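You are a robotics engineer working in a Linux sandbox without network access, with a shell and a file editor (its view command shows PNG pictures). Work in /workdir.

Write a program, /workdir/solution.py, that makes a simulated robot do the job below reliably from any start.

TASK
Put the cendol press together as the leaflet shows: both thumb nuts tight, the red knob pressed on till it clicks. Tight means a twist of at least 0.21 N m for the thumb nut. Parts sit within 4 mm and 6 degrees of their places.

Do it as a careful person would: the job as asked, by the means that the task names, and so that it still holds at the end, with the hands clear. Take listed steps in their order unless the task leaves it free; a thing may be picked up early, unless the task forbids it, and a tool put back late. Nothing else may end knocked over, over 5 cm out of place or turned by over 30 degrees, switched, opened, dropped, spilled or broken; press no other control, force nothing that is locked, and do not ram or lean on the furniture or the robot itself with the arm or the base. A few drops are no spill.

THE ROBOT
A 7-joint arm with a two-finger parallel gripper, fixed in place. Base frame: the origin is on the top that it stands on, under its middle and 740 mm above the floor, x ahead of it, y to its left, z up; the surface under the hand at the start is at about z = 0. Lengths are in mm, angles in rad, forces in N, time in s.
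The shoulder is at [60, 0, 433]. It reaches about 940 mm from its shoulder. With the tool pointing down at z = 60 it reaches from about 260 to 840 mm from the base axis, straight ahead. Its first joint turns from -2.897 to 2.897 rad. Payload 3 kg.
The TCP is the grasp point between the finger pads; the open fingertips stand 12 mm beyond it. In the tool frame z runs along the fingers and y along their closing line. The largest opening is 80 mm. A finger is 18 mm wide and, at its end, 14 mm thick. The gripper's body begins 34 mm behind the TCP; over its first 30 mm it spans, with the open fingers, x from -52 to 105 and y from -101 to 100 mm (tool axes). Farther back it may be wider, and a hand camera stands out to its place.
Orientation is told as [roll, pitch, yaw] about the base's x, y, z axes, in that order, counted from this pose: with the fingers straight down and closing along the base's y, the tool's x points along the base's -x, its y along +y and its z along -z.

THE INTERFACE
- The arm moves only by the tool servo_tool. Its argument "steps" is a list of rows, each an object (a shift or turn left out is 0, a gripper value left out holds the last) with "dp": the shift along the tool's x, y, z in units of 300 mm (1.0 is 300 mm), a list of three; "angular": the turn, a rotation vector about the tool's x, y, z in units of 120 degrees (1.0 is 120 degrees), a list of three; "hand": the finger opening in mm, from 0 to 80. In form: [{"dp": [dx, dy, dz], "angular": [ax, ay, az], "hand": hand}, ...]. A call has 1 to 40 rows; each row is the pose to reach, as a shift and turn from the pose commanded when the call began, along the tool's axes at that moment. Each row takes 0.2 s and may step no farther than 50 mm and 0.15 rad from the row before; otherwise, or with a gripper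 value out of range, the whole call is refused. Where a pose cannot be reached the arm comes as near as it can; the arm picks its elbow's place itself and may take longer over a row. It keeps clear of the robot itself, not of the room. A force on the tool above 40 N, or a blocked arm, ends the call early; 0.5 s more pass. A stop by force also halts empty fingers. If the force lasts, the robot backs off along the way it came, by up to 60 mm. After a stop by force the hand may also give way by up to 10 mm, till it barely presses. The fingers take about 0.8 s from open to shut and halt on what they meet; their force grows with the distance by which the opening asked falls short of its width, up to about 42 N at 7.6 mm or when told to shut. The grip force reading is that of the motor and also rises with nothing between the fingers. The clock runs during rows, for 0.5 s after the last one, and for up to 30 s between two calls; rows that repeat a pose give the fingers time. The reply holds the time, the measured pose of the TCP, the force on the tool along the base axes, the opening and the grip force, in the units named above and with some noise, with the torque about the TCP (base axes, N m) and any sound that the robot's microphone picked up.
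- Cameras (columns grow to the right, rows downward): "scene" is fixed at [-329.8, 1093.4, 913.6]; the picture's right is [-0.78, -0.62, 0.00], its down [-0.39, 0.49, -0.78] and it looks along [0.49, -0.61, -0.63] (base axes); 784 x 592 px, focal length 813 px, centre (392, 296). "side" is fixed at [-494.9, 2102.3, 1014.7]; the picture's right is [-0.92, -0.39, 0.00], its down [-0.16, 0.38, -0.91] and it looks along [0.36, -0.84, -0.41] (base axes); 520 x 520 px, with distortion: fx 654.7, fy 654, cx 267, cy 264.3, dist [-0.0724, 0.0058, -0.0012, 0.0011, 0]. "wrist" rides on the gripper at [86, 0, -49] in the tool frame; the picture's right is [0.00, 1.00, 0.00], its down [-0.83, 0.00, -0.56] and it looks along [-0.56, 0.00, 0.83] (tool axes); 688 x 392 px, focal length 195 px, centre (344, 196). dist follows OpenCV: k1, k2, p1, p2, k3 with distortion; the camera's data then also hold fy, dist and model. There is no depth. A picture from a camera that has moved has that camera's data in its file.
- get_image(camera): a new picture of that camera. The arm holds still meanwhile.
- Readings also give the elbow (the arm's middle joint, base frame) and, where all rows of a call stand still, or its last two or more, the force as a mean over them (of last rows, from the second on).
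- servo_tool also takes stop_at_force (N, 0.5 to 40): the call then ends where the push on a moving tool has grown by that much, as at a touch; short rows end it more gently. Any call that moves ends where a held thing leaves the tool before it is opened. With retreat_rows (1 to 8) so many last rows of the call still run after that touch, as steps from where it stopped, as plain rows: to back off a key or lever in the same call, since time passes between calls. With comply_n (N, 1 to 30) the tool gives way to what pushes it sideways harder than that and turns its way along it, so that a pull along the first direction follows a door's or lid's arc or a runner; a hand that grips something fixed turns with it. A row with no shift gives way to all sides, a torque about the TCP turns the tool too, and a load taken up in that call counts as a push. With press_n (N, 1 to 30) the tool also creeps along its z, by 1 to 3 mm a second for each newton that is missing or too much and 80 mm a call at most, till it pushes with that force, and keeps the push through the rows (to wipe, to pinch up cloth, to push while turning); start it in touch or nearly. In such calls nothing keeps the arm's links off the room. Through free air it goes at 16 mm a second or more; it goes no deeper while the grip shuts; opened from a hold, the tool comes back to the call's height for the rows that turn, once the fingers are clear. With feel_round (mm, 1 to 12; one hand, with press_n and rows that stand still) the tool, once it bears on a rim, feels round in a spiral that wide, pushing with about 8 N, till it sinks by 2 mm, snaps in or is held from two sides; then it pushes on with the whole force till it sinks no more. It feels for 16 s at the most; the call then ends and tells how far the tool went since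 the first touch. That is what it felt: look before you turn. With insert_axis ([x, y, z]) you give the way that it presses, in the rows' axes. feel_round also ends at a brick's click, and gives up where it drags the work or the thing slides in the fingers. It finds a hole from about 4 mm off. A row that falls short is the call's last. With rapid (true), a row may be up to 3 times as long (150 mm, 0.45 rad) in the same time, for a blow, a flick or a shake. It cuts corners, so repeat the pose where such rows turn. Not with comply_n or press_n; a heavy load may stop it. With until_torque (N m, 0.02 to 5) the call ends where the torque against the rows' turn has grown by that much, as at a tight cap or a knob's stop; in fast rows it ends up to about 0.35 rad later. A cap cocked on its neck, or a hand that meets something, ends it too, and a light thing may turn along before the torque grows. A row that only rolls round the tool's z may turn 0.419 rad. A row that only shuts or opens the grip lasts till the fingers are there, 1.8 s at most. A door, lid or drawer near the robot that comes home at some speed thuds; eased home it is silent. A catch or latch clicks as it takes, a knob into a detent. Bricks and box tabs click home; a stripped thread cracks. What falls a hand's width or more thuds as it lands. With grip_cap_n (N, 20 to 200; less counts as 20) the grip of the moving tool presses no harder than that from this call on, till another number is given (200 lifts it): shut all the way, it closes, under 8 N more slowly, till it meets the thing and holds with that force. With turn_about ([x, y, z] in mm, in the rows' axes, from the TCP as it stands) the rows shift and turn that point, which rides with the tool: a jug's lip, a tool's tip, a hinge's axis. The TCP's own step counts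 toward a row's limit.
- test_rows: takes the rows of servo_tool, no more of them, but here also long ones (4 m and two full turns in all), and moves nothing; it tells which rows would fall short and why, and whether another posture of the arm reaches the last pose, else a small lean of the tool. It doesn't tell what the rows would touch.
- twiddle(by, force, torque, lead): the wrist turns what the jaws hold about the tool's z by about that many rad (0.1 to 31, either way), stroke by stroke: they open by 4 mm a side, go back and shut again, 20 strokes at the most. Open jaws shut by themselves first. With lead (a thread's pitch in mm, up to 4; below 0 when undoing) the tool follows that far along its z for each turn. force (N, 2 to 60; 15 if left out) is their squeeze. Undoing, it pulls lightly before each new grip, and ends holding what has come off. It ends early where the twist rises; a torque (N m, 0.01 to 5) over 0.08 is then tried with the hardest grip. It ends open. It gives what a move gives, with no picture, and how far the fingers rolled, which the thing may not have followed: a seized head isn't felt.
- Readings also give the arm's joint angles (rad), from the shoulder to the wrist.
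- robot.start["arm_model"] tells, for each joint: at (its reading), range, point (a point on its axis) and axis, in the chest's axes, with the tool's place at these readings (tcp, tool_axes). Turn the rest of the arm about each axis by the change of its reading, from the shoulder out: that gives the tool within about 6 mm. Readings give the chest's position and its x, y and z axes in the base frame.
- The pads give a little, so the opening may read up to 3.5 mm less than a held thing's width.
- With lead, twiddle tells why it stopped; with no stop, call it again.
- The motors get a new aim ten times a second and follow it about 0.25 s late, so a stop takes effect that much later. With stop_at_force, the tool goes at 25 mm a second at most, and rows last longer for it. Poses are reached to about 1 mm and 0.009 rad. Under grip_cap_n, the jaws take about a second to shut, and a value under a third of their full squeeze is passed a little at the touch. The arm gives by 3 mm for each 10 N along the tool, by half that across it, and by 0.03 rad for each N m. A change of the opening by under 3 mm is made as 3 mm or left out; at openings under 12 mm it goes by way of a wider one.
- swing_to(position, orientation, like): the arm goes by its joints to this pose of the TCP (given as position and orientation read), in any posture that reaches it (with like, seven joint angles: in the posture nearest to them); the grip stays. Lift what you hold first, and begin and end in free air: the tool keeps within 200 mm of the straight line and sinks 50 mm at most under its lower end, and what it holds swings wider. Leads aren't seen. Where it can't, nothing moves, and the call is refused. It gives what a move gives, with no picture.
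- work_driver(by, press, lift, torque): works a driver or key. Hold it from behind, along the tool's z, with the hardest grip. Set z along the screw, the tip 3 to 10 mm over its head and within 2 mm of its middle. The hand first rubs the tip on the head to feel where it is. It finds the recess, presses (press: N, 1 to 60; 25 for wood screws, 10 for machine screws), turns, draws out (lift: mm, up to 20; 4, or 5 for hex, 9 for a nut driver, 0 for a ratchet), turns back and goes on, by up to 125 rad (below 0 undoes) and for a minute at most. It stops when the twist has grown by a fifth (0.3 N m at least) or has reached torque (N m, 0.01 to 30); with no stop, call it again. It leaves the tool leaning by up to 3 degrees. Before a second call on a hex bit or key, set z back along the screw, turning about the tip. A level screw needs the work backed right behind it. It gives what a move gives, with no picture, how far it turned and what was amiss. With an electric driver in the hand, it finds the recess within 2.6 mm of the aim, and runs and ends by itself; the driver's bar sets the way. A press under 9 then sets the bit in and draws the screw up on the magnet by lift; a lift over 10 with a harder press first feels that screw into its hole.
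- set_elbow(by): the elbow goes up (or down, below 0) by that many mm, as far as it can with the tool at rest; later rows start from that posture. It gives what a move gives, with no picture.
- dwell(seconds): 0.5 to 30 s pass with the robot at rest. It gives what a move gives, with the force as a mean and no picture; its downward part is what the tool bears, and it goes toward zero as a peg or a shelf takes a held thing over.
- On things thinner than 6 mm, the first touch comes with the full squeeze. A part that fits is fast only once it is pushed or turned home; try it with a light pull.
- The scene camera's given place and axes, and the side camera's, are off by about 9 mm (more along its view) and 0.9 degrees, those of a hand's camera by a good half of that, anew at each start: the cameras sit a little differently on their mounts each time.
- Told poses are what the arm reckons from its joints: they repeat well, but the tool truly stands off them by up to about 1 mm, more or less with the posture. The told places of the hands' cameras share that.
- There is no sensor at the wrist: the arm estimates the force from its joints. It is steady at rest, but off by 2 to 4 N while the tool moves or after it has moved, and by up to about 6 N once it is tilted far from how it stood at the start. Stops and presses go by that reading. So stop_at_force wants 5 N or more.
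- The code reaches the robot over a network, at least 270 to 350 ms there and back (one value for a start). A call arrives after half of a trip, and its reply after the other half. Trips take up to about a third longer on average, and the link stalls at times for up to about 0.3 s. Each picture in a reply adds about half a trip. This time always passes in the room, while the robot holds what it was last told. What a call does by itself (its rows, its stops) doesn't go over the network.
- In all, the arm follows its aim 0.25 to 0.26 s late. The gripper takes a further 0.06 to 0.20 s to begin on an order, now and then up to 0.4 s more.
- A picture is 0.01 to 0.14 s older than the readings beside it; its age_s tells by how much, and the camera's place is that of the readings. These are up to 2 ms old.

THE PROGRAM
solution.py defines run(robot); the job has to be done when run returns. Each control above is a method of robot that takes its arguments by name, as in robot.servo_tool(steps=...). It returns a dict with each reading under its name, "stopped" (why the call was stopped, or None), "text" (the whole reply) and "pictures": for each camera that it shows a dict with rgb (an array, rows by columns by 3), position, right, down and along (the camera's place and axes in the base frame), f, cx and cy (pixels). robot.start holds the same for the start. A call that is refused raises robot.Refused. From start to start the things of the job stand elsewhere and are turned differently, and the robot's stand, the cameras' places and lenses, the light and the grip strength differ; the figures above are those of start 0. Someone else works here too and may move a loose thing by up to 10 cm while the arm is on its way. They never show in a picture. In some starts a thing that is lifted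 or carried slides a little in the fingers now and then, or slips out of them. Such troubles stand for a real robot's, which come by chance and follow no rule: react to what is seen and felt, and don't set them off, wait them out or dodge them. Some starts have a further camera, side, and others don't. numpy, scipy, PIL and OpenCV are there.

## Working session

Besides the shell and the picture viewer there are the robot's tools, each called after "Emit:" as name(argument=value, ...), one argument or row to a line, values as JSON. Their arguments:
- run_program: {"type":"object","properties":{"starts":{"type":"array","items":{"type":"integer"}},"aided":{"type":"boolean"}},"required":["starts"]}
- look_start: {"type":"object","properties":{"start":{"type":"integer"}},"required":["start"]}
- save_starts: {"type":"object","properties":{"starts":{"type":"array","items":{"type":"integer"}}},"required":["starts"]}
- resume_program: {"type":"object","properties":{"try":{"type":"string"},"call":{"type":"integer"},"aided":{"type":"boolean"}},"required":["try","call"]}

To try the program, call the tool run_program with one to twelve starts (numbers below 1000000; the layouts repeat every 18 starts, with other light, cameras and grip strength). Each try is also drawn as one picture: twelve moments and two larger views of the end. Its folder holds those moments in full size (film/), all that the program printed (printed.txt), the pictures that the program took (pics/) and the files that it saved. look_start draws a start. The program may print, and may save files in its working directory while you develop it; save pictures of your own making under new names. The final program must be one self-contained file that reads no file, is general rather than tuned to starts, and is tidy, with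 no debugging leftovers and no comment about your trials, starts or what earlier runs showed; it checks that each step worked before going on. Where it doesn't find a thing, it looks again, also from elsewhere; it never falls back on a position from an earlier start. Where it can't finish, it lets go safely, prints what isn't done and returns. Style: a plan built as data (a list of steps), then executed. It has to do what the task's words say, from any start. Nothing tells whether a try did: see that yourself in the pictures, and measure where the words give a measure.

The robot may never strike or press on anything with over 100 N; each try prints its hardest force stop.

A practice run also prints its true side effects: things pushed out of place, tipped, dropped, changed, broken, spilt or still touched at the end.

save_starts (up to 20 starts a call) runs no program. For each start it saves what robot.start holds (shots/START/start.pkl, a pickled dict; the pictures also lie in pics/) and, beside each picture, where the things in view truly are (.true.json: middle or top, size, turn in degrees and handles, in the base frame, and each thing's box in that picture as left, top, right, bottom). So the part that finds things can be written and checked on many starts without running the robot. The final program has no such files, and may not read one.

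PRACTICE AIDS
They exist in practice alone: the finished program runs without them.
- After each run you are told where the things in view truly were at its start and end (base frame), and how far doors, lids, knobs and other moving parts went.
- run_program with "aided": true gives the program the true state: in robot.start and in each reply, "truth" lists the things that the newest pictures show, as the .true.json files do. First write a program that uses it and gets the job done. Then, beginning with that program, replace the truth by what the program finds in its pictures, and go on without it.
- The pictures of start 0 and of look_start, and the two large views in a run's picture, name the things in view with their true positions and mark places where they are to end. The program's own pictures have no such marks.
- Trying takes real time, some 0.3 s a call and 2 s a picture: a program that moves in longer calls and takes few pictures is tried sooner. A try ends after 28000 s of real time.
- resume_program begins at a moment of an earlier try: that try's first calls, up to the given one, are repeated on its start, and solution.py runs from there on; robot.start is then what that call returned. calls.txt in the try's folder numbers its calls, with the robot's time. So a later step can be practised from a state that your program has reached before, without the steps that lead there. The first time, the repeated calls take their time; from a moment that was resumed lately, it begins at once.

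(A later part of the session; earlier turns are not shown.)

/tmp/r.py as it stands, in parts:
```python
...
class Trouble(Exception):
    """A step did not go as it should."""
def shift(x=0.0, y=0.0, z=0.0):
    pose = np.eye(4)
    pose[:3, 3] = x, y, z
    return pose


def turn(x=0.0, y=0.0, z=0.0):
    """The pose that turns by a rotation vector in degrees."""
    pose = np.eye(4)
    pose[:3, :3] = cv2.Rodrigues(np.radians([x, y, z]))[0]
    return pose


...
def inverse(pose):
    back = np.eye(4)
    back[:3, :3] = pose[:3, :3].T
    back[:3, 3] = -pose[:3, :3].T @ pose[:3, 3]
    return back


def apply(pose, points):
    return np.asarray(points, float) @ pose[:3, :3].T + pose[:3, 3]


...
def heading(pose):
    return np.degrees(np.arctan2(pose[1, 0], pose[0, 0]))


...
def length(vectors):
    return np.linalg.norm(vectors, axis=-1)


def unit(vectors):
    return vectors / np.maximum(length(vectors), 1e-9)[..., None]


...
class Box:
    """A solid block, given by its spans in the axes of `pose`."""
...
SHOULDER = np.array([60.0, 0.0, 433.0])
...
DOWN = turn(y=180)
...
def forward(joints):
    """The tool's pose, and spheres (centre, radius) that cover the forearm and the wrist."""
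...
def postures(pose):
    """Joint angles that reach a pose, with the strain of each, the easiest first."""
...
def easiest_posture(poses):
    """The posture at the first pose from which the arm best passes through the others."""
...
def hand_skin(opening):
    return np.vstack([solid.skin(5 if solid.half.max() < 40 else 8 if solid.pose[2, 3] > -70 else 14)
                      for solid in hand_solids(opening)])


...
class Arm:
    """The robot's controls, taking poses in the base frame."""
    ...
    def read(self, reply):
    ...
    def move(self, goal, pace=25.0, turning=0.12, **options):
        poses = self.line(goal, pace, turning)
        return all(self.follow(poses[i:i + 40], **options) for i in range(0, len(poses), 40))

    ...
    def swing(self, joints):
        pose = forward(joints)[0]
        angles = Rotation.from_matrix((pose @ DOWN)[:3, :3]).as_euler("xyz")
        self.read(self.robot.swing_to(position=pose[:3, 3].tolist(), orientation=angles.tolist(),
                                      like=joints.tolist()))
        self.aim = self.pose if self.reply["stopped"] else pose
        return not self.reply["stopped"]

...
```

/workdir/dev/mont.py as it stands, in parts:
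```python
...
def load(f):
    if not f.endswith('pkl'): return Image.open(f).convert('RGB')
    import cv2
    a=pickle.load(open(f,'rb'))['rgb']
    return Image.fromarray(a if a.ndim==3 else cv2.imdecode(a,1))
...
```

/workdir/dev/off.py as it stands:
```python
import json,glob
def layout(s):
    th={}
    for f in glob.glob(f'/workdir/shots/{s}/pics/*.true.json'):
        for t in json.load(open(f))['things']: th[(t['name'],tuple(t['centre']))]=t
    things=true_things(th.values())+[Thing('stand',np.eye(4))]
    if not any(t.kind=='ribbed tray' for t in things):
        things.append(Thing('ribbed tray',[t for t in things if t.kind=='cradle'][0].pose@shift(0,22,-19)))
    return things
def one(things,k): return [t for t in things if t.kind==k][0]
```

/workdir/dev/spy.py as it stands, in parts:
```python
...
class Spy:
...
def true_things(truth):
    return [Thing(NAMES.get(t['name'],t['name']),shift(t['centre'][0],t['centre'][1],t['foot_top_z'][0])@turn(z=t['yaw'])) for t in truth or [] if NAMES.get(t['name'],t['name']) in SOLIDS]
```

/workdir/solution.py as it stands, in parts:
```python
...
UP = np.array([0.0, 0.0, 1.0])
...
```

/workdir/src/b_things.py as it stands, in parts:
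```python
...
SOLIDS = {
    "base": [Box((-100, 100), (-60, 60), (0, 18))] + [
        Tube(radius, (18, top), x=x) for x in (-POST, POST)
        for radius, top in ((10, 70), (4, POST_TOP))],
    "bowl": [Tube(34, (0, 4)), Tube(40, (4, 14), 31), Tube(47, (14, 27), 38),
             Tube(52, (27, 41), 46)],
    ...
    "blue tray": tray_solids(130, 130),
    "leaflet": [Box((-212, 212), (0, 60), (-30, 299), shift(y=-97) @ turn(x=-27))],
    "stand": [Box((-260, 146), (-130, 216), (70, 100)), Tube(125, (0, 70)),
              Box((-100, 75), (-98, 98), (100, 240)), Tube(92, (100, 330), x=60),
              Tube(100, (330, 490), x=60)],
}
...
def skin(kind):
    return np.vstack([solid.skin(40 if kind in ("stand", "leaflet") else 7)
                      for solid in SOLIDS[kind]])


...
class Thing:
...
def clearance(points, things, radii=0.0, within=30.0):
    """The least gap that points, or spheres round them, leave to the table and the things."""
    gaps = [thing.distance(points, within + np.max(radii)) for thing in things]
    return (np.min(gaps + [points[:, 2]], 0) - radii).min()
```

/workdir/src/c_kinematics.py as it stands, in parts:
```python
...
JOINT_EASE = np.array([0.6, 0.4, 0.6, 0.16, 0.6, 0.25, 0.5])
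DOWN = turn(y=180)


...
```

View /workdir/v/a.png

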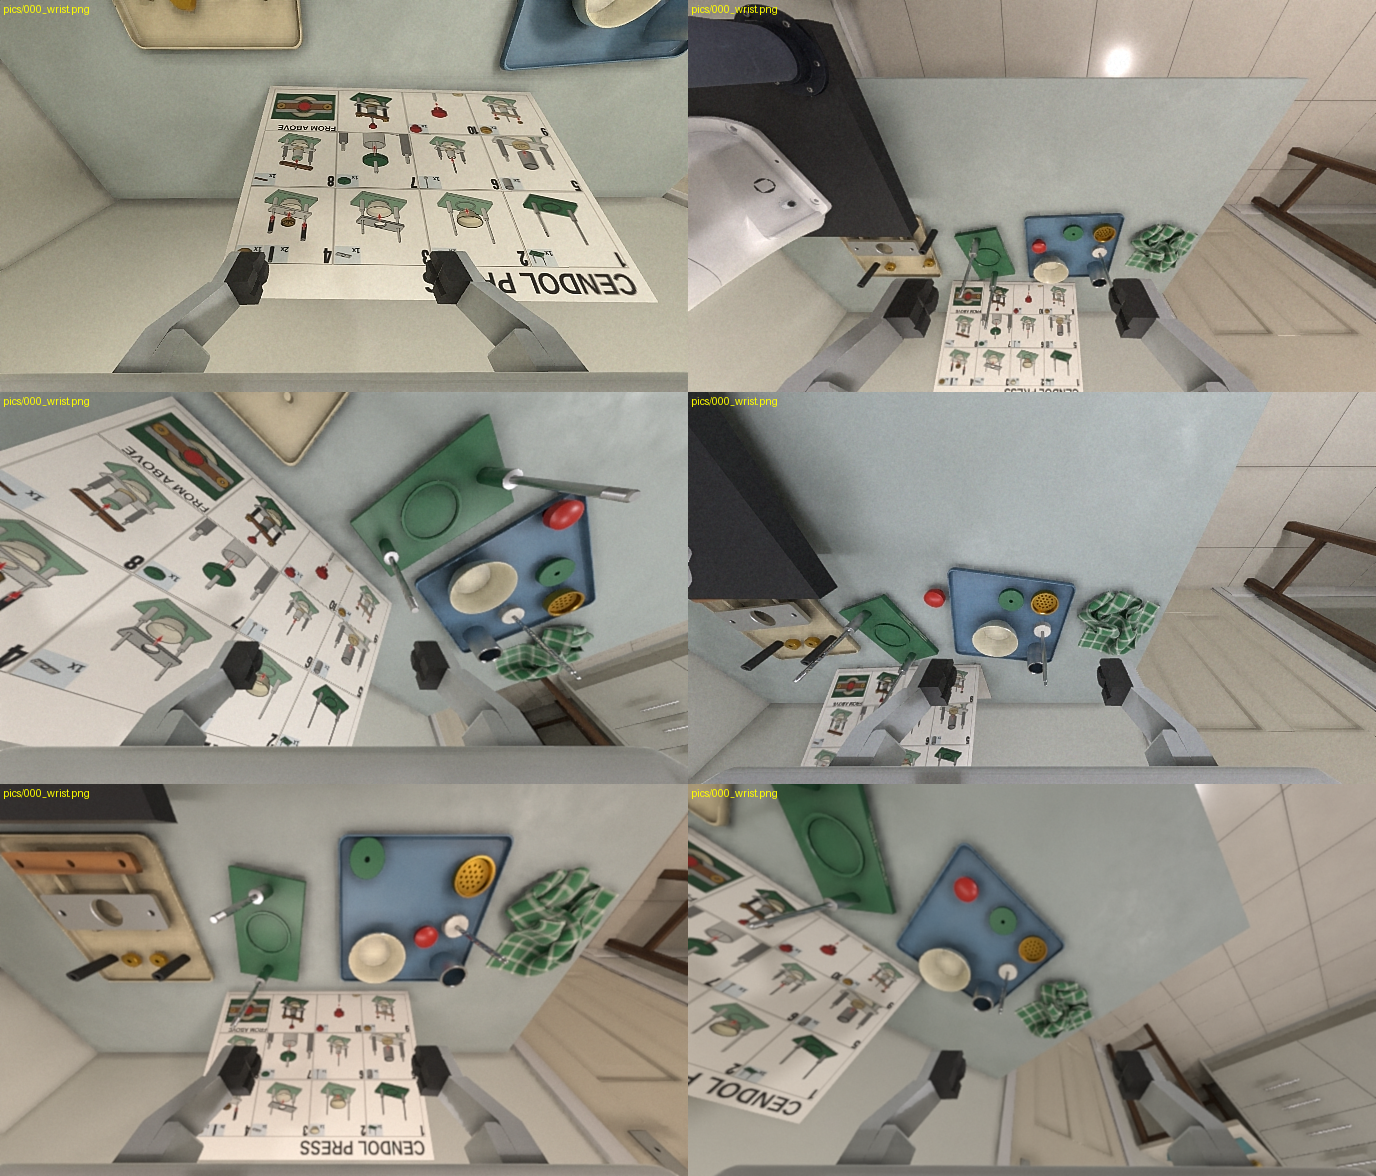

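```bash
cd /workdir && python3 - <<'E'
import json,glob,collections
c=collections.Counter()
for f in glob.glob('shots/*/pics/*.true.json'):
    for t in json.load(open(f))['things']: c[t['name']]+=1
print(c)
E
cat runs/016*/printed.txt | head -30; sed -n 1,12p runs/016*/log.txt | cut -c1-330; python3 - <<'E'
import pickle
s=pickle.load(open('/workdir/shots/7/start.pkl','rb'))
print({k:v for k,v in s['pictures']['wrist'].items() if k!='rgb'})
p=pickle.load(open('/workdir/runs/016_start16/049_yoke_hover.pkl','rb'))
print({k:v for k,v in p.items() if k not in('rgb','truth')}); print(p['truth'][:3])
E
cat dev/ba.py
```

```text
Counter({'spacer': 108, 'thumb nut': 108, 'press base': 54, 'enamel bowl': 54, 'cradle plate': 54, 'yoke bar': 54, 'sieve cup': 54, 'barrel': 54, 'plunger': 54, 'barrel lid': 54, 'palm knob': 54, 'draining tray': 33, 'cendol press leaflet': 33, 'green napkin': 15, 'ribbed tray': 12})
hook clearance 1.839745962155618
[{'centre': [277.0, 10.0, 25.0], 'yaw': -90.0, 'tilt': 0, 'foot_top_z': [19.0, 31.0]}] [{'centre': [285.0, 10.0, 10.0], 'yaw': -90.0, 'tilt': 0, 'foot_top_z': [0.0, 19.0]}]
yoke pick (array([-0.03,  0.41,  0.  ,  2.73, -2.48,  0.  ,  0.88]), np.float64(4.938787187578596), 180) place (array([ 0.74, -0.12,  0.02,  2.77,  0.01,  0.5 ,  0.95]), np.float64(1.2476929442334355), 180)
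refused [ 0.77  0.24 -0.81  2.82 -2.3  -0.24  0.72] [ 0.84 -0.44 -0.66  2.72 -0.36  0.81 -1.08] 0 2
[{'centre': [303.0, 274.0, 158.0], 'yaw': 169.0, 'tilt': 0, 'foot_top_z': [152.0, 164.0]}] [{'centre': [303.0, 274.0, 89.0], 'yaw': 169.0, 'tilt': 0, 'foot_top_z': [0.0, 178.0]}]
nut pick (array([ 0.12,  0.41,  0.01,  2.91,  0.03, -0.18,  1.5 ]), np.float64(1.842007927574081), 10) place (array([ 1.05, -0.1 , -0.  ,  2.93, -0.  ,  0.31,  0.71]), np.float64(0.9487110848353281), 210)
1 picture scene
>> hook clearance 1.839745962155618
2 t460.6 servo1  p[304.4,274.3,268.2] o[0.0,0.731,0.506] F[0.1,0.3,-2.6] M[0.05,0.31,-0.07] w59.5/0.0 q[0.87,0.16,-0.12,2.32,0.18,1.39,0.14]  {'mean force': [0.02,0.24,-2.62]}
3 t461.9 swing  p[313.1,283.1,330.7] o[-0.002,0.728,0.506] F[-1.1,0.3,-1.9] M[-0.06,0.16,0.06] w59.5/0.0 q[0.7,0.08,0.06,2.24,0.16,1.54,0.18]  
4 t463.8 swing  p[439.8,24.8,330.2] o[-0.002,1.049,-0.009] F[-0.1,0.2,-0.1] M[0.16,0.21,0.21] w59.5/0.1 q[0.23,0.32,-0.2,2.0,0.07,1.88,-0.01]  
5 t466.1 swing  p[207.7,9.6,178.4] o[0.005,1.044,0.003] F[-0.2,-0.9,0.1] M[0.33,-0.04,0.06] w59.5/0.0 q[0.23,0.2,-0.18,2.79,0.07,1.2,-0.03]  
## swing err [-0. -0.  0.  0.  0. -0. -0.]
6 t467.7 servo4  p[207.9,10.0,97.9] o[0.006,1.047,0.004] F[0.6,-0.5,-2.6] M[0.21,0.35,0.29] w59.5/0.0 q[0.21,0.52,-0.13,2.69,0.14,0.98,-0.09]  
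7 picture yoke_pre
8 t471.5 servo8 {'stop_at_force': 10} p[167.9,9.6,52.8] o[0.005,1.045,0.004] F[0.2,-0.3,0.9] M[0.22,0.02,0.16] w59.5/0.0 q[0.18,0.69,-0.08,2.72,0.19,0.79,-0.12]  
9 picture yoke_above
10 t473.9 servo5 {'stop_at_force': 8} p[167.6,10.2,38.7] o[0.005,1.045,0.004] F[-0.2,-0.9,-0.6] M[0.28,0.11,0.05] w59.5/0.1 q[0.18,0.75,-0.07,2.69,0.2,0.77,-0.12]  
{'position': array([ 367.3, -136.7,  305.9]), 'right': array([ 8.0e-04,  1.0e+00, -1.7e-03]), 'down': array([8.266e-01, 3.000e-04, 5.629e-01]), 'along': array([ 0.5629, -0.0018, -0.8266]), 'f': 195.3, 'cx': 344.0, 'cy': 196.0, 'age_s': 0.11}
{'position': array([255.3, 281.6, 292.4]), 'right': array([0.1872, 0.9823, 0.0041]), 'down': array([ 0.8111, -0.1569,  0.5636]), 'along': array([ 0.5543, -0.1021, -0.8261]), 'f': 195.3, 'cx': 344.0, 'cy': 196.0, 'age_s': 0.021, 'reading': {'stopped': None, 'text': "t: 531.2\nposition: [339.2, 266.1, 243.3]\norientation: [0.002, -0.002, -0.188]\nft_force: [1.5, -1.4, -0.3]\nmoment: [0.13, 0.29, 0.12]\nwidth: 27.6\ngrasp_force: 25.0\njoint angles: [0.731, -0.101, 0.031, 2.775, 0.007, 0.464, 0.944]\nelbow: [96.0, 35.9, 756.1]\njoints allow a turn about the tool's z of: [1.047, -4.712]\nchest position: [0.0, 0.2, 433.1]\nchest axes: [[1.0, 0.0, 0.0], [0.0, 1.0, 0.0], [0.0, 0.0, 1.0]]", 't': 531.2, 'position': [339.2, 266.1, 243.3], 'orientation': [0.002, -0.002, -0.188], 'ft_force': [1.5, -1.4, -0.3], 'moment': [0.13, 0.29, 0.12], 'width': 27.6, 'grasp_force': 25.0, 'joint angles': [0.731, -0.101, 0.031, 2.775, 0.007, 0.464, 0.944], 'elbow': [96.0, 35.9, 756.1], "joints allow a turn about the tool's z of": [1.047, -4.712], 'chest position': [0.0, 0.2, 433.1], 'chest axes': [[1.0, 0.0, 0.0], [0.0, 1.0, 0.0], [0.0, 0.0, 1.0]], 'truth': [{'name': 'press base', 'centre': [303.0, 274.0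, 89.0], 'size': [200.0, 120.0, 178.0], 'yaw': 169.0, 'tilt': 0, 'foot_top_z': [0.0, 178.0]}, {'name': 'enamel bowl', 'centre': [302.0, 274.0, 38.0], 'size': [104.0, 101.0, 41.0], 'yaw': -174.0, 'tilt': 0, 'foot_top_z': [18.0, 59.0]}, {'name': 'spacer', 'centre': [229.0, 289.0, 115.0], 'size': [20.0, 20.0, 74.0], 'yaw': -52.0, 'tilt': 0, 'foot_top_z': [78.0, 152.0]}, {'name': 'spacer', 'centre': [378.0, 259.0, 115.0], 'size': [20.0, 20.0, 74.0], 'yaw': -30.0, 'tilt': 0, 'foot_top_z': [78.0, 152.0]}, {'name': 'cradle plate', 'centre': [303.0, 274.0, 74.0], 'size': [184.0, 58.0, 8.0], 'yaw': -11.0, 'tilt': 0, 'foot_top_z': [70.0, 78.0]}, {'name': 'yoke bar', 'centre': [303.0, 273.0, 240.0], 'size': [184.0, 28.0, 12.0], 'yaw': 169.0, 'tilt': 0, 'foot_top_z': [234.0, 247.0]}, {'name': 'sieve cup', 'centre': [302.0, 274.0, 82.0], 'size': [58.0, 58.0, 21.0], 'yaw': -71.0, 'tilt': 0, 'foot_top_z': [71.0, 92.0]}, {'name': 'barrel', 'centre': [302.0, 273.0, 112.0], 'size': [49.0, 48.0, 60.0], 'yaw': 89.0, 'tilt': 0, 'foot_top_z': [82.0, 142.0]}, {'name': 'plunger', 'centre': [301.0, 273.0, 156.0], 'size': [41.0, 41.0, 148.0], 'yaw': -112.0, 'tilt': 0, 'foot_top_z': [82.0, 230.0]}, {'name': 'barrel lid', 'centre': [301.0, 273.0, 144.0], 'size': [54.0, 51.0, 16.0], 'yaw': -114.0, 'tilt': 0, 'foot_top_z': [136.0, 152.0]}, {'name': 'thumb nut', 'centre': [360.0, 38.0, 12.0], 'size': [30.0, 29.0, 16.0], 'yaw': -90.0, 'tilt': 0, 'foot_top_z': [4.0, 20.0]}, {'name': 'thumb nut', 'centre': [360.0, -18.0, 12.0], 'size': [30.0, 29.0, 16.0], 'yaw': -90.0, 'tilt': 0, 'foot_top_z': [4.0, 20.0]}, {'name': 'palm knob', 'centre': [307.0, 563.0, 20.0], 'size': [40.0, 40.0, 31.0], 'yaw': -92.0, 'tilt': 0, 'foot_top_z': [4.0, 35.0]}, {'name': 'cendol press leaflet', 'centre': [543.0, 352.0, 133.0],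 'size': [420.0, 193.0, 265.0], 'yaw': -90.0, 'tilt': 0, 'foot_top_z': [0.0, 265.0]}, {'name': 'ribbed tray', 'centre': [285.0, 10.0, 10.0], 'size': [240.0, 260.0, 19.0], 'yaw': -90.0, 'tilt': 0, 'foot_top_z': [0.0, 19.0]}, {'name': 'draining tray', 'centre': [285.0, 535.0, 7.0], 'size': [260.0, 260.0, 14.0], 'yaw': -90.0, 'tilt': 0, 'foot_top_z': [0.0, 14.0]}]}, 'kind': 'yoke', 'G': array([[-1.0000000e+00,  0.0000000e+00,  1.2246468e-16,  3.7000000e+01],
       [ 0.0000000e+00,  1.0000000e+00,  0.0000000e+00,  0.0000000e+00],
       [-1.2246468e-16,  0.0000000e+00, -1.0000000e+00,  9.0000000e+00],
       [ 0.0000000e+00,  0.0000000e+00,  0.0000000e+00,  1.0000000e+00]])}
[{'name': 'press base', 'centre': [303.0, 274.0, 89.0], 'size': [200.0, 120.0, 178.0], 'yaw': 169.0, 'tilt': 0, 'foot_top_z': [0.0, 178.0]}, {'name': 'enamel bowl', 'centre': [302.0, 274.0, 38.0], 'size': [104.0, 101.0, 41.0], 'yaw': -174.0, 'tilt': 0, 'foot_top_z': [18.0, 59.0]}, {'name': 'spacer', 'centre': [229.0, 289.0, 115.0], 'size': [20.0, 20.0, 74.0], 'yaw': -52.0, 'tilt': 0, 'foot_top_z': [78.0, 152.0]}]
import pickle,glob,sys,numpy as np,cv2
from scipy.spatial.transform import Rotation as Rot
from scipy.optimize import least_squares
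np.set_printoptions(precision=3,suppress=True,linewidth=170)
def cam(v,c):
    R=np.array([v['right'],v['down'],v['along']]).T
    u,_,w=np.linalg.svd(R);R=u@w
    return np.array(v['position'])+R@c[:3],R@Rot.from_rotvec(c[3:6]).as_matrix()
def rays(v,c,uv):
    C,R=cam(v,c);f=v['f']*(1+(c[6] if len(c)>6 else 0))
    x=np.c_[(uv[:,0]+.5-v['cx'])/f,(uv[:,1]+.5-v['cy'])/f]
    if len(c)>7: x=x*(1+c[7]*(x**2).sum(1))[:,None]
    d=np.c_[x,np.ones(len(uv))]@R.T
    return C,d/np.linalg.norm(d,axis=1)[:,None]
def feats(v):
    C,R=cam(v,np.zeros(6));s=1.0
    xs,ys=np.meshgrid(np.arange(0,900,s),np.arange(-600,800,s))
    P=(np.stack([xs,ys,np.full_like(xs,15)],-1)-C)@R
    mx=(P[...,0]/P[...,2]*v['f']+v['cx']-.5).astype('f4');my=(P[...,1]/P[...,2]*v['f']+v['cy']-.5).astype('f4')
    ok=(P[...,2]>10)&(mx>4)&(mx<683)&(my>4)&(my<243)
    g=cv2.remap(cv2.cvtColor(v['rgb'],cv2.COLOR_RGB2GRAY),mx,my,cv2.INTER_CUBIC)
    k,d=cv2.SIFT_create(contrastThreshold=.03).detectAndCompute(g,ok.astype('u1')*255)
    q=np.array([x.pt for x in k])-.25;W=np.c_[q[:,0]*s,q[:,1]*s-600,np.full(len(q),15)]
    P=(W-C)@R
    return np.c_[P[:,0]/P[:,2]*v['f']+v['cx']-.5,P[:,1]/P[:,2]*v['f']+v['cy']-.5],d
if __name__=='__main__':
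    V=[pickle.load(open(f,'rb')) for f in sorted(glob.glob(sys.argv[1]+'/*wrist*.pkl')) if '_f' not in f.split('/')[-1]]
    for v in V[:8]:
        R=np.array([v['right'],v['down'],v['along']]).T
        print(v['R'].T@(v['position']-v['p']),np.degrees(Rot.from_matrix(v['R'].T@R).as_euler('zyx')))
    F=[feats(v) for v in V];M=[]
    def epi(c,i,j,a,b):
        C1,d1=rays(V[i],c,a);C2,d2=rays(V[j],c,b)
        n=np.cross(d1,d2);nn=np.linalg.norm(n,axis=1);B=C2-C1
        t1=(np.cross(B,d2)*n).sum(1)/nn**2;t2=(np.cross(B,d1)*n).sum(1)/nn**2
        return (n@B)/nn/np.hypot(t1,t2)*195, C1+d1*t1[:,None]
    for i in range(len(V)):
        for j in range(i):
            m=[a for a,b in cv2.BFMatcher().knnMatch(F[i][1],F[j][1],k=2) if a.distance<.7*b.distance]
            if len(m)<10: continue
            a=F[i][0][[x.queryIdx for x in m]];b=F[j][0][[x.trainIdx for x in m]]
            e,X=epi(np.zeros(6),i,j,a,b);ok=(abs(e)<6)&(X[:,2]>-40)&(X[:,2]<150)
            if ok.sum()>8: M.append((i,j,a[ok],b[ok]))
    for n in (8,7,6):
        r=least_squares(lambda c:np.concatenate([epi(c,*m)[0] for m in M]),np.zeros(n),loss='cauchy',f_scale=.4,x_scale=[1,1,1,.005,.005,.005,.01,.01][:n])
        print(r.x[:3],np.degrees(r.x[3:6]),r.x[6:],len(r.fun),np.median(abs(r.fun)))
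    np.save(sys.argv[1]+'/cal.npy',r.x)
```

Emit:
save_starts(
  starts=[18,19,20,21,22,23,24,25,26,27,28,29,30,31,32,33,34,35],
)

```text
shots/18: start.pkl, pics/000_scene.true.json, pics/000_wrist.true.json, pics/000_side.true.json
shots/19: start.pkl, pics/000_scene.true.json, pics/000_wrist.true.json, pics/000_side.true.json
shots/20: start.pkl, pics/000_scene.true.json, pics/000_wrist.true.json, pics/000_side.true.json
shots/21: start.pkl, pics/000_scene.true.json, pics/000_wrist.true.json, pics/000_side.true.json
shots/22: start.pkl, pics/000_scene.true.json, pics/000_wrist.true.json, pics/000_side.true.json
shots/23: start.pkl, pics/000_scene.true.json, pics/000_wrist.true.json, pics/000_side.true.json
shots/24: start.pkl, pics/000_scene.true.json, pics/000_wrist.true.json, pics/000_side.true.json
shots/25: start.pkl, pics/000_scene.true.json, pics/000_wrist.true.json, pics/000_side.true.json
shots/26: start.pkl, pics/000_scene.true.json, pics/000_wrist.true.json, pics/000_side.true.json
shots/27: start.pkl, pics/000_scene.true.json, pics/000_wrist.true.json, pics/000_side.true.json
shots/28: start.pkl, pics/000_scene.true.json, pics/000_wrist.true.json, pics/000_side.true.json
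shots/29: start.pkl, pics/000_scene.true.json, pics/000_wrist.true.json, pics/000_side.true.json
shots/30: start.pkl, pics/000_scene.true.json, pics/000_wrist.true.json, pics/000_side.true.json
shots/31: start.pkl, pics/000_scene.true.json, pics/000_wrist.true.json, pics/000_side.true.json
shots/32: start.pkl, pics/000_scene.true.json, pics/000_wrist.true.json, pics/000_side.true.json
shots/33: start.pkl, pics/000_scene.true.json, pics/000_wrist.true.json, pics/000_side.true.json
shots/34: start.pkl, pics/000_scene.true.json, pics/000_wrist.true.json, pics/000_side.true.json
shots/35: start.pkl, pics/000_scene.true.json, pics/000_wrist.true.json, pics/000_side.true.json
```

```bash
cd /workdir && cat > dev/env.py <<'E'
import glob,sys,pickle,json,time
for f in sorted(glob.glob('/workdir/src/[a-z]_*.py'))+['/workdir/dev/spy.py','/workdir/dev/off.py']: exec(compile(open(f).read(),f,'exec'))
E
cat > /tmp/l.py <<'E'
exec(open('/workdir/dev/env.py').read())
for s in range(36):
    th=layout(s)
    st=pickle.load(open(f'/workdir/shots/{s}/start.pkl','rb'))
    w=st['pictures']['wrist']
    class R: start=st
    a=Arm(R)
    sc=st['pictures']['scene']; hit=sc['position']-sc['along']*sc['position'][2]/sc['along'][2]
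    b=one(th,'base').pose
    print(s,st['position'],list(st['pictures']),w['f'],w.get('dist'),w['rgb'].shape,apply(inverse(a.pose),w['position']),b[:2,3],round(heading(b)),one(th,'lid').pose[:2,3],'az',round(np.degrees(np.arctan2(hit[1],hit[0]-60))),round(np.degrees(np.arctan2(b[1,3],b[0,3]-60))))
E
python3 /tmp/l.py
```

```text
0 [513.2, 189.2, 311.6] ['scene', 'wrist', 'side'] 195.3 None (392, 688, 3) [ 85.4    0.07 -49.3 ] [264. 263.] -74 [228. 516.] az 32 52
1 [-71.9, 464.4, 356.8] ['scene', 'wrist', 'side'] 195.3 None (392, 688, 3) [ 85.1   -0.45 -49.2 ] [319. 336.] -168 [223. 580.] az 39 52
2 [513.8, -17.2, 351.7] ['scene', 'wrist', 'side'] 195.3 None (392, 688, 3) [ 85.2   -0.57 -49.27] [ 329. -115.] -76 [463. 160.] az -21 -23
3 [125.2, 437.0, 255.0] ['scene', 'wrist', 'side'] 195.3 None (392, 688, 3) [ 85.3  -0.8 -49.2] [309. 169.] -112 [221. 445.] az 66 34
4 [518.8, 211.3, 334.4] ['scene', 'wrist', 'side'] 195.3 None (392, 688, 3) [ 85.6  -0.5 -49.2] [263. 277.] -95 [210. 535.] az 50 54
5 [468.8, 124.1, 289.5] ['scene', 'wrist', 'side'] 195.3 None (392, 688, 3) [ 85.    -0.63 -49.2 ] [260. 256.] -87 [225. 525.] az 33 52
6 [431.4, 219.9, 342.4] ['scene', 'wrist', 'side'] 195.3 None (392, 688, 3) [ 85.3  -0.2 -49. ] [337. -97.] -7 [456. 159.] az 14 -19
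7 [452.8, -136.1, 256.7] ['scene', 'wrist', 'side'] 195.3 None (392, 688, 3) [ 85.5  -0.6 -49.2] [437.  -8.] -52 [536. 235.] az -9 -1
8 [444.4, 150.2, 298.4] ['scene', 'wrist', 'side'] 195.3 None (392, 688, 3) [ 85.4   -0.23 -49.3 ] [289. 264.] -88 [241. 547.] az 46 49
9 [86.0, 459.8, 325.7] ['scene', 'wrist', 'side'] 195.3 None (392, 688, 3) [ 85.    -0.46 -49.1 ] [317. 180.] 178 [240. 424.] az 37 35
10 [182.5, 464.8, 298.2] ['scene', 'wrist', 'side'] 195.3 None (392, 688, 3) [ 85.4   -0.33 -49.2 ] [278. 385.] 9 [200. 615.] az 67 60
11 [516.7, 215.2, 253.4] ['scene', 'wrist', 'side'] 195.3 None (392, 688, 3) [ 85.2  -0.3 -49.2] [293. 179.] -169 [218. 448.] az 30 38
12 [13.0, 397.6, 348.1] ['scene', 'wrist', 'side'] 195.3 None (392, 688, 3) [ 85.1  -0.6 -49.4] [319. 330.] 29 [237. 586.] az 52 52
13 [-11.2, 402.4, 354.7] ['scene', 'wrist', 'side'] 195.3 None (392, 688, 3) [ 85.3   -0.22 -49.4 ] [264. 324.] -97 [220. 585.] az 39 58
14 [59.3, 544.0, 290.8] ['scene', 'wrist', 'side'] 195.3 None (392, 688, 3) [ 85.4  -0.6 -49.4] [321. 208.] 20 [216. 502.] az 67 39
15 [520.8, 108.2, 249.6] ['scene', 'wrist', 'side'] 195.3 None (392, 688, 3) [ 85.1  -0.5 -49.3] [ 347. -103.] 58 [456. 159.] az -16 -20
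16 [259.7, 409.9, 314.9] ['scene', 'wrist', 'side'] 195.3 None (392, 688, 3) [ 85.4  -0.4 -49.2] [303. 274.] 169 [186. 449.] az 52 48
17 [483.7, 35.9, 301.4] ['scene', 'wrist', 'side'] 195.3 None (392, 688, 3) [ 85.2   -0.67 -49.3 ] [383. -16.] -136 [566. 190.] az -19 -3
18 [433.5, 107.7, 254.8] ['scene', 'wrist', 'side'] 195.3 None (392, 688, 3) [ 85.1  -0.4 -49.4] [264. 263.] -74 [227. 516.] az 44 52
19 [-32.0, 425.9, 327.7] ['scene', 'wrist', 'side'] 195.3 None (392, 688, 3) [ 85.2   -0.33 -49.03] [319. 336.] -168 [223. 580.] az 38 52
20 [458.7, -157.5, 323.7] ['scene', 'wrist', 'side'] 195.3 None (392, 688, 3) [ 85.1  -0.8 -49.1] [ 329. -115.] -76 [463. 160.] az -17 -23
21 [414.6, 153.5, 288.8] ['scene', 'wrist', 'side'] 195.3 None (392, 688, 3) [ 85.3   -0.63 -48.9 ] [309. 169.] -112 [221. 445.] az 31 34
22 [445.6, 291.4, 331.4] ['scene', 'wrist', 'side'] 195.3 None (392, 688, 3) [ 85.1   -0.65 -49.27] [263. 277.] -95 [210. 535.] az 33 54
23 [239.5, 368.1, 333.9] ['scene', 'wrist', 'side'] 195.3 None (392, 688, 3) [ 84.9   -0.48 -49.3 ] [260. 256.] -87 [225. 525.] az 55 52
24 [437.6, -208.7, 287.3] ['scene', 'wrist', 'side'] 195.3 None (392, 688, 3) [ 85.1   -0.63 -49.3 ] [337. -97.] -7 [456. 159.] az -39 -19
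25 [426.6, -230.8, 320.8] ['scene', 'wrist', 'side'] 195.3 None (392, 688, 3) [ 85.2  -0.4 -49.2] [437.  -8.] -52 [536. 235.] az 1 -1
26 [485.7, 278.4, 263.8] ['scene', 'wrist', 'side'] 195.3 None (392, 688, 3) [ 85.15  -0.63 -49.19] [289. 264.] -88 [241. 547.] az 47 49
27 [484.3, 27.4, 307.2] ['scene', 'wrist', 'side'] 195.3 None (392, 688, 3) [ 85.1  -0.6 -49.2] [317. 180.] 178 [240. 424.] az 15 35
28 [95.4, 400.4, 273.8] ['scene', 'wrist', 'side'] 195.3 None (392, 688, 3) [ 85.3  -0.6 -49.1] [278. 385.] 9 [200. 615.] az 54 60
29 [401.5, 272.3, 355.5] ['scene', 'wrist', 'side'] 195.3 None (392, 688, 3) [ 85.    -0.13 -49.17] [293. 179.] -169 [218. 448.] az 32 38
30 [440.2, 159.5, 306.6] ['scene', 'wrist', 'side'] 195.3 None (392, 688, 3) [ 85.4  -0.5 -49.4] [319. 330.] 29 [237. 586.] az 52 52
31 [423.2, 257.9, 250.5] ['scene', 'wrist', 'side'] 195.3 None (392, 688, 3) [ 85.1   -0.73 -49.3 ] [264. 324.] -97 [220. 585.] az 49 58
32 [477.2, 86.1, 307.3] ['scene', 'wrist', 'side'] 195.3 None (392, 688, 3) [ 85.2  -0.6 -49.3] [321. 208.] 20 [215. 502.] az 34 39
33 [545.6, -125.6, 265.8] ['scene', 'wrist', 'side'] 195.3 None (392, 688, 3) [ 85.2  -0.4 -49. ] [ 347. -103.] 58 [456. 159.] az -24 -20
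34 [467.7, 52.6, 331.0] ['scene', 'wrist', 'side'] 195.3 None (392, 688, 3) [ 85.3   -0.75 -49.2 ] [303. 274.] 169 [186. 449.] az 46 48
35 [475.3, 295.5, 306.6] ['scene', 'wrist', 'side'] 195.3 None (392, 688, 3) [ 85.4   -0.6  -49.33] [383. -16.] -136 [566. 190.] az 12 -3
```

```bash
cd /workdir && cat > src/e_pilot.py <<'E'
def tool(yaw=0.0, tilt=0.0, roll=0.0):
    """Fingers down, turned about the vertical, then tipped toward the camera or sideways."""
    return turn(z=yaw) @ DOWN @ turn(y=tilt) @ turn(x=roll)


def bearing(point):
    return np.degrees(np.arctan2(point[1] - SHOULDER[1], point[0] - SHOULDER[0]))


def posture_near(pose, joints):
    found, strain = postures(pose)
    return found[np.argmin(strain + 3 * ((found - joints) ** 2).sum(1))] if len(found) else None


class Pilot(Arm):
    """The arm among the things: it plans its ways so as to touch none of them."""

    def __init__(self, robot):
        super().__init__(robot)
        self.things = [Thing("stand", np.eye(4))]
        self.held = None
        self.hold = None    # the held thing's pose in the tool's axes

    def others(self, *but):
        return [thing for thing in self.things if thing is not self.held and thing not in but]

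    def body(self, opening=None):
        """Points on the hand and on what it holds."""
        points = hand_skin(round(self.width if opening is None else opening))
        return np.vstack([points, apply(self.hold, skin(self.held.kind))]) if self.held else points

    def gap(self, joints):
        pose, spheres = forward(joints)
        return min(clearance(apply(pose, self.body()), self.others()),
                   clearance(spheres[:, :3], self.others(), spheres[:, 3]))

    def aloft(self, joints):
        """The posture straight above this one that first has room for a swing."""
        pose, best = forward(joints)[0], (self.gap(joints), joints)
        for rise in range(30, 270, 30):
            joints = posture_near(shift(z=rise) @ pose, joints)
            if best[0] >= 25 or joints is None or self.gap(joints) < min(best[0], 1):
                break
            best = max(best, (self.gap(joints), joints), key=lambda pair: pair[0])
        return best[1]

    def routes(self, goal):
        """Chains of postures from here to the goal, the shortest first."""
        def ways_out(joints):
            pose = forward(joints)[0]
            out = (pose[:3, 3] - SHOULDER) * (1, 1, 0)
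            lane = shift(*(unit(out) * np.clip(length(out), 380, 480) - out))
            ways = [[]]
            for level in (250, 330, 400):
                high = shift(z=max(level - pose[2, 3], 0)) @ pose
                above, aside = posture_near(high, joints), posture_near(lane @ high, joints)
                ways += [way for way in ([above], [aside], [above, aside])
                         if all(posture is not None for posture in way)]
            return ways
        routes = [np.array([self.joints, *first, *last[::-1], goal])
                  for first, last in product(ways_out(self.joints), ways_out(goal))]
        return sorted(routes, key=lambda route: (abs(np.diff(route, axis=0)).max(1) + 0.2).sum())

    def clear_route(self, goal):
        wanted = min(22, self.gap(self.joints) - 3, self.gap(goal) - 3)

        @lru_cache(maxsize=None)
        def least_gap(a, b):
            count = int(abs(np.subtract(a, b)).max() / 0.07) + 2
            least = np.inf
            for i in sorted(range(1, count), key=lambda i: i * 0.618 % 1):
                least = min(least, self.gap(np.add(a, np.subtract(b, a) * i / count)))
                if least < wanted / 2:
                    break
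            return least
        routes = self.routes(goal)
        for gap, route in product((wanted, wanted / 2), routes):
            if all(least_gap(tuple(a), tuple(b)) >= gap for a, b in zip(route, route[1:])):
                return route
        raise Trouble("the arm has no clear way")

    def swing_along(self, route):
        for start, end in zip(route, route[1:]):
            for stride in (1.4, 0.4):
                count = int(abs(end - start).max() / stride) + 1
                for joints in np.linspace(start, end, count + 1)[1:]:
                    try:
                        if not self.swing(joints):
                            raise Trouble("the arm met something on its way")
                    except self.robot.Refused:
                        if stride > 1:
                            break
                start = self.joints
                if abs(start - end).max() < 0.25:
                    break
            else:
                raise Trouble("the arm did not swing as planned")

    def travel(self, joints):
        """Up into free air, across by the joints, and straight down to the posture."""
        clear = self.aloft(self.joints)
        if clear is not self.joints:
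            self.move(forward(clear)[0], pace=15)
        above = self.aloft(joints)
        self.swing_along(self.clear_route(above))
        if above is not joints and not self.move(forward(joints)[0], pace=15):
            raise Trouble("the arm met something on its way")

    def room(self, poses, bodies, *but):
        """The least gap that the hand leaves to the things as it goes straight from pose to pose."""
        least = np.inf
        for start, end, body in zip(poses[-2::-1], poses[::-1], bodies[::-1]):
            way = (start - end)[:3, 3]
            for share in np.linspace(0, 1, int(np.ceil(length(way) / 18)) + 1):
                least = min(least, clearance(apply(end, body) + share * way, self.others(*but),
                                             within=14))
                if least < 0:
                    return least
        return least

    def ease(self, poses):
        """The best posture for passing through the poses, and what it costs the arm."""
        joints, strain = easiest_posture(poses)
        if joints is None:
            return None, np.inf
        for posture in (joints, posture_near(poses[-1], joints)):
            spheres = forward(posture)[1]
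            if clearance(spheres[:, :3], self.others(), spheres[:, 3]) < 6:
                return None, np.inf
        return joints, strain + 0.25 * abs(joints - self.joints).max()

    def visit(self, poses):
        """Travel to the easiest of the poses that lies in free air; false if none does."""
        options = [self.ease([pose]) for pose in poses
                   if clearance(apply(pose, self.body()), self.others()) > 20]
        joints, cost = min(options, key=lambda option: option[1], default=(None, np.inf))
        if cost < 8:
            self.travel(joints)
        return cost < 8


E
python3 - <<'E'
p='/workdir/src/b_things.py'
s=open(p).read()
s=s.replace('''    "leaflet": [Box((-212, 212), (0, 60), (-30, 299), shift(y=-97) @ turn(x=-27))],
''','''    "leaflet": [Box((-212, 212), (0, 60), (-30, 299), shift(y=-97) @ turn(x=-27))],
    "fence": [Box((-1200, 1200), (0, 400), (0, 1200))],
    "unseen": [Box((-1000, 1000), (-1000, 1000), (0, 270))],
''')
s=s.replace('''    return np.vstack([solid.skin(40 if kind in ("stand", "leaflet") else 7)
                      for solid in SOLIDS[kind]])''','''    step = 40 if kind in ("stand", "leaflet", "fence", "unseen") else 7
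    return np.vstack([solid.skin(step) for solid in SOLIDS[kind]])''')
open(p,'w').write(s)
E
cat > /tmp/l.py <<'E'
exec(open('/workdir/dev/env.py').read())
CAM=np.array([85.3,0,-49.2])
def gaze(point,dist,yaw,tilt):
    ray=np.array([-np.sin(np.radians(21)),0,np.cos(np.radians(21))])
    return shift(*point)@tool(bearing(point)+yaw,tilt)@shift(*-(CAM+dist*ray))
for s in range(18):
    th=layout(s)
    class R: start=pickle.load(open(f'/workdir/shots/{s}/start.pkl','rb'))
    a=Pilot(R); a.things=th
    out=[]
    for k,vs in (('base',[(290,0,21),(310,-80,5),(310,80,5),(320,-40,40),(320,40,40),(310,0,0)]),('ribbed tray',[(290,0,21),(300,-40,35),(300,40,35)]),('blue tray',[(290,0,21),(300,-50,5),(300,50,5)])):
        if not any(t.kind==k for t in th): continue
        for d,y,t in vs:
            P=gaze(one(th,k).pose[:3,3]+[0,0,20],d,y,t)
            out.append(f"{easiest_posture([P])[1]:.1f}/{clearance(apply(P,a.body()),th):.0f}")
        out.append('|')
    print(s,' '.join(out))
t=time.time(); a.gap(a.joints); print(time.time()-t,len(a.body()))
E
python3 /tmp/l.py
```

```text
0 0.0/30 0.3/30 0.3/30 0.0/30 0.0/30 2.7/30 | 0.0/30 0.0/30 0.0/30 |
1 0.0/30 0.0/30 0.0/30 0.0/30 0.0/30 0.0/30 | 0.0/30 0.0/30 0.0/30 |
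2 0.2/30 3.9/30 3.9/30 0.0/19 0.0/30 inf/30 | 0.0/30 0.0/30 0.0/30 | 0.0/30 0.0/30 0.0/30 |
3 0.0/30 2.8/30 2.8/30 0.0/30 0.0/30 inf/30 | 0.0/30 0.0/30 0.0/30 | 0.0/30 0.0/30 0.0/30 |
4 0.0/30 0.0/30 0.0/30 0.0/30 0.0/30 1.6/30 | 0.0/30 0.0/30 0.0/30 |
5 0.0/30 0.7/30 0.7/30 0.0/30 0.0/30 3.7/30 | 0.0/30 0.0/30 0.0/30 |
6 0.2/30 3.7/30 3.7/30 0.0/30 0.0/30 inf/30 | 0.0/30 0.0/30 0.0/30 | 0.0/30 0.0/30 0.0/30 |
7 0.0/30 0.0/30 0.0/30 0.0/30 0.0/30 0.0/30 | 0.0/30 0.0/30 0.0/30 | 0.0/30 0.0/30 0.0/30 |
8 0.0/30 0.0/30 0.0/30 0.0/30 0.0/30 1.0/30 | 0.0/30 0.0/30 0.0/30 |
9 0.0/30 1.5/30 1.5/30 0.0/30 0.0/30 5.8/30 | 0.0/30 0.0/30 0.0/30 | 0.0/30 0.0/30 0.0/30 |
10 0.0/30 0.0/30 0.1/30 0.0/30 0.0/30 0.0/30 | 0.0/30 0.0/30 0.0/30 | inf/30 0.0/30 0.0/30 |
11 0.1/30 3.7/30 3.7/30 0.0/30 0.0/30 inf/30 | 0.0/30 0.0/30 0.0/30 | 0.0/30 0.0/30 0.0/30 |
12 0.0/30 0.0/30 0.0/30 0.0/30 0.0/30 0.0/30 | 0.0/30 0.0/30 0.0/30 |
13 0.0/30 0.0/30 0.0/30 0.0/30 0.0/30 0.0/30 | 0.0/30 0.0/30 0.0/30 |
14 0.0/30 0.2/30 0.2/30 0.0/30 0.0/30 2.6/30 | 0.0/30 0.0/30 0.0/30 | 0.0/30 0.0/30 0.0/30 |
15 0.0/30 2.4/30 2.4/30 0.0/19 0.0/30 inf/30 | 0.0/30 0.0/30 0.0/30 | 0.0/30 0.0/30 0.0/30 |
16 0.0/30 0.0/30 0.0/30 0.0/28 0.0/30 0.1/30 | 0.0/30 0.0/30 0.0/30 | 0.0/30 0.0/30 0.0/30 |
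17 0.0/30 0.8/30 0.8/30 0.0/30 0.0/30 4.0/30 | 0.0/30 0.0/30 0.0/30 | 0.0/30 0.0/30 0.0/30 |
0.0020761489868164062 2790
```

```bash
cd /workdir && python3 - <<'E'
p='/workdir/src/e_pilot.py'
s=open(p).read()
i=s.index('    def visit(')
s=s[:i]+'''    def gaze(self, point, distance, yaw, tilt):
        """Bring the camera before a point, about as asked; false if there is no room for that."""
        sight = CAMERA + distance * apply(turn(y=-21), UP)
        for limit, more_yaw, more_tilt in product((2.5, 6), (0, 30, -30), (0, 10, -10, 20, -20)):
            pose = (shift(*point) @ tool(bearing(point) + yaw + more_yaw, tilt + more_tilt)
                    @ shift(*-sight))
            if clearance(apply(pose, self.body()), self.others()) > 24:
                joints, cost = self.ease([pose])
                if cost < limit:
                    self.travel(joints)
                    return True
        return False


'''
open(p,'w').write(s)
p='/workdir/src/c_kinematics.py'
s=open(p).read()
s=s.replace("DOWN = turn(y=180)\n","CAMERA = np.array([85.0, 0.0, -49.0])\nDOWN = turn(y=180)\n")
open(p,'w').write(s)
E
cat src/[a-e]_*.py dev/spy.py - > solution.py <<'E'

def run(robot):
    robot=Spy(robot); a=Pilot(robot); seen={}
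    def pic(tag):
        SPY.tag=tag; SPY.get_image(camera='wrist')
        for t in true_things(SPY.truth): seen[t.kind]=t
    for t in true_things(SPY.truth): seen[t.kind]=t
    a.move(shift(z=max(0,335-a.pose[2,3]))@a.aim)
    unseen=Thing('unseen',np.eye(4)); a.things.append(unseen)
    sc=robot.start['pictures']['scene']; hit=sc['position']-sc['along']*sc['position'][2]/sc['along'][2]
    def spot(az,r=330): return SHOULDER*(1,1,0)+apply(turn(z=az),(r,0,0))
    assert a.gaze(spot(bearing(hit)),410,0,12); pic('over')
    b=seen['base'].pose[:3,3]
    for d in (-20,20):
        if a.gaze(spot(bearing(b)+d),410,-d,8): pic('high')
    a.things.remove(unseen); a.things+=list(seen.values())+[Thing('fence',seen['leaflet'].pose@shift(y=97))]
    for d,y,t in [(310,-80,5),(320,-40,40),(290,0,15),(320,40,40),(310,80,5)]:
        if a.gaze(b+(0,0,20),d,y,t): pic('cal')
        else: print('skip',d,y,t)
    for k in ('blue tray','ribbed tray'):
        for d,y,t in [(300,-45,10),(300,0,32),(300,45,10)]:
            if a.gaze(seen[k].pose[:3,3]+(0,0,10),d,y,t): pic(k.split()[0])
            else: print('skip',k,d,y,t)
    print('t',a.reply['t'])
E
```

```text
(no output)
```

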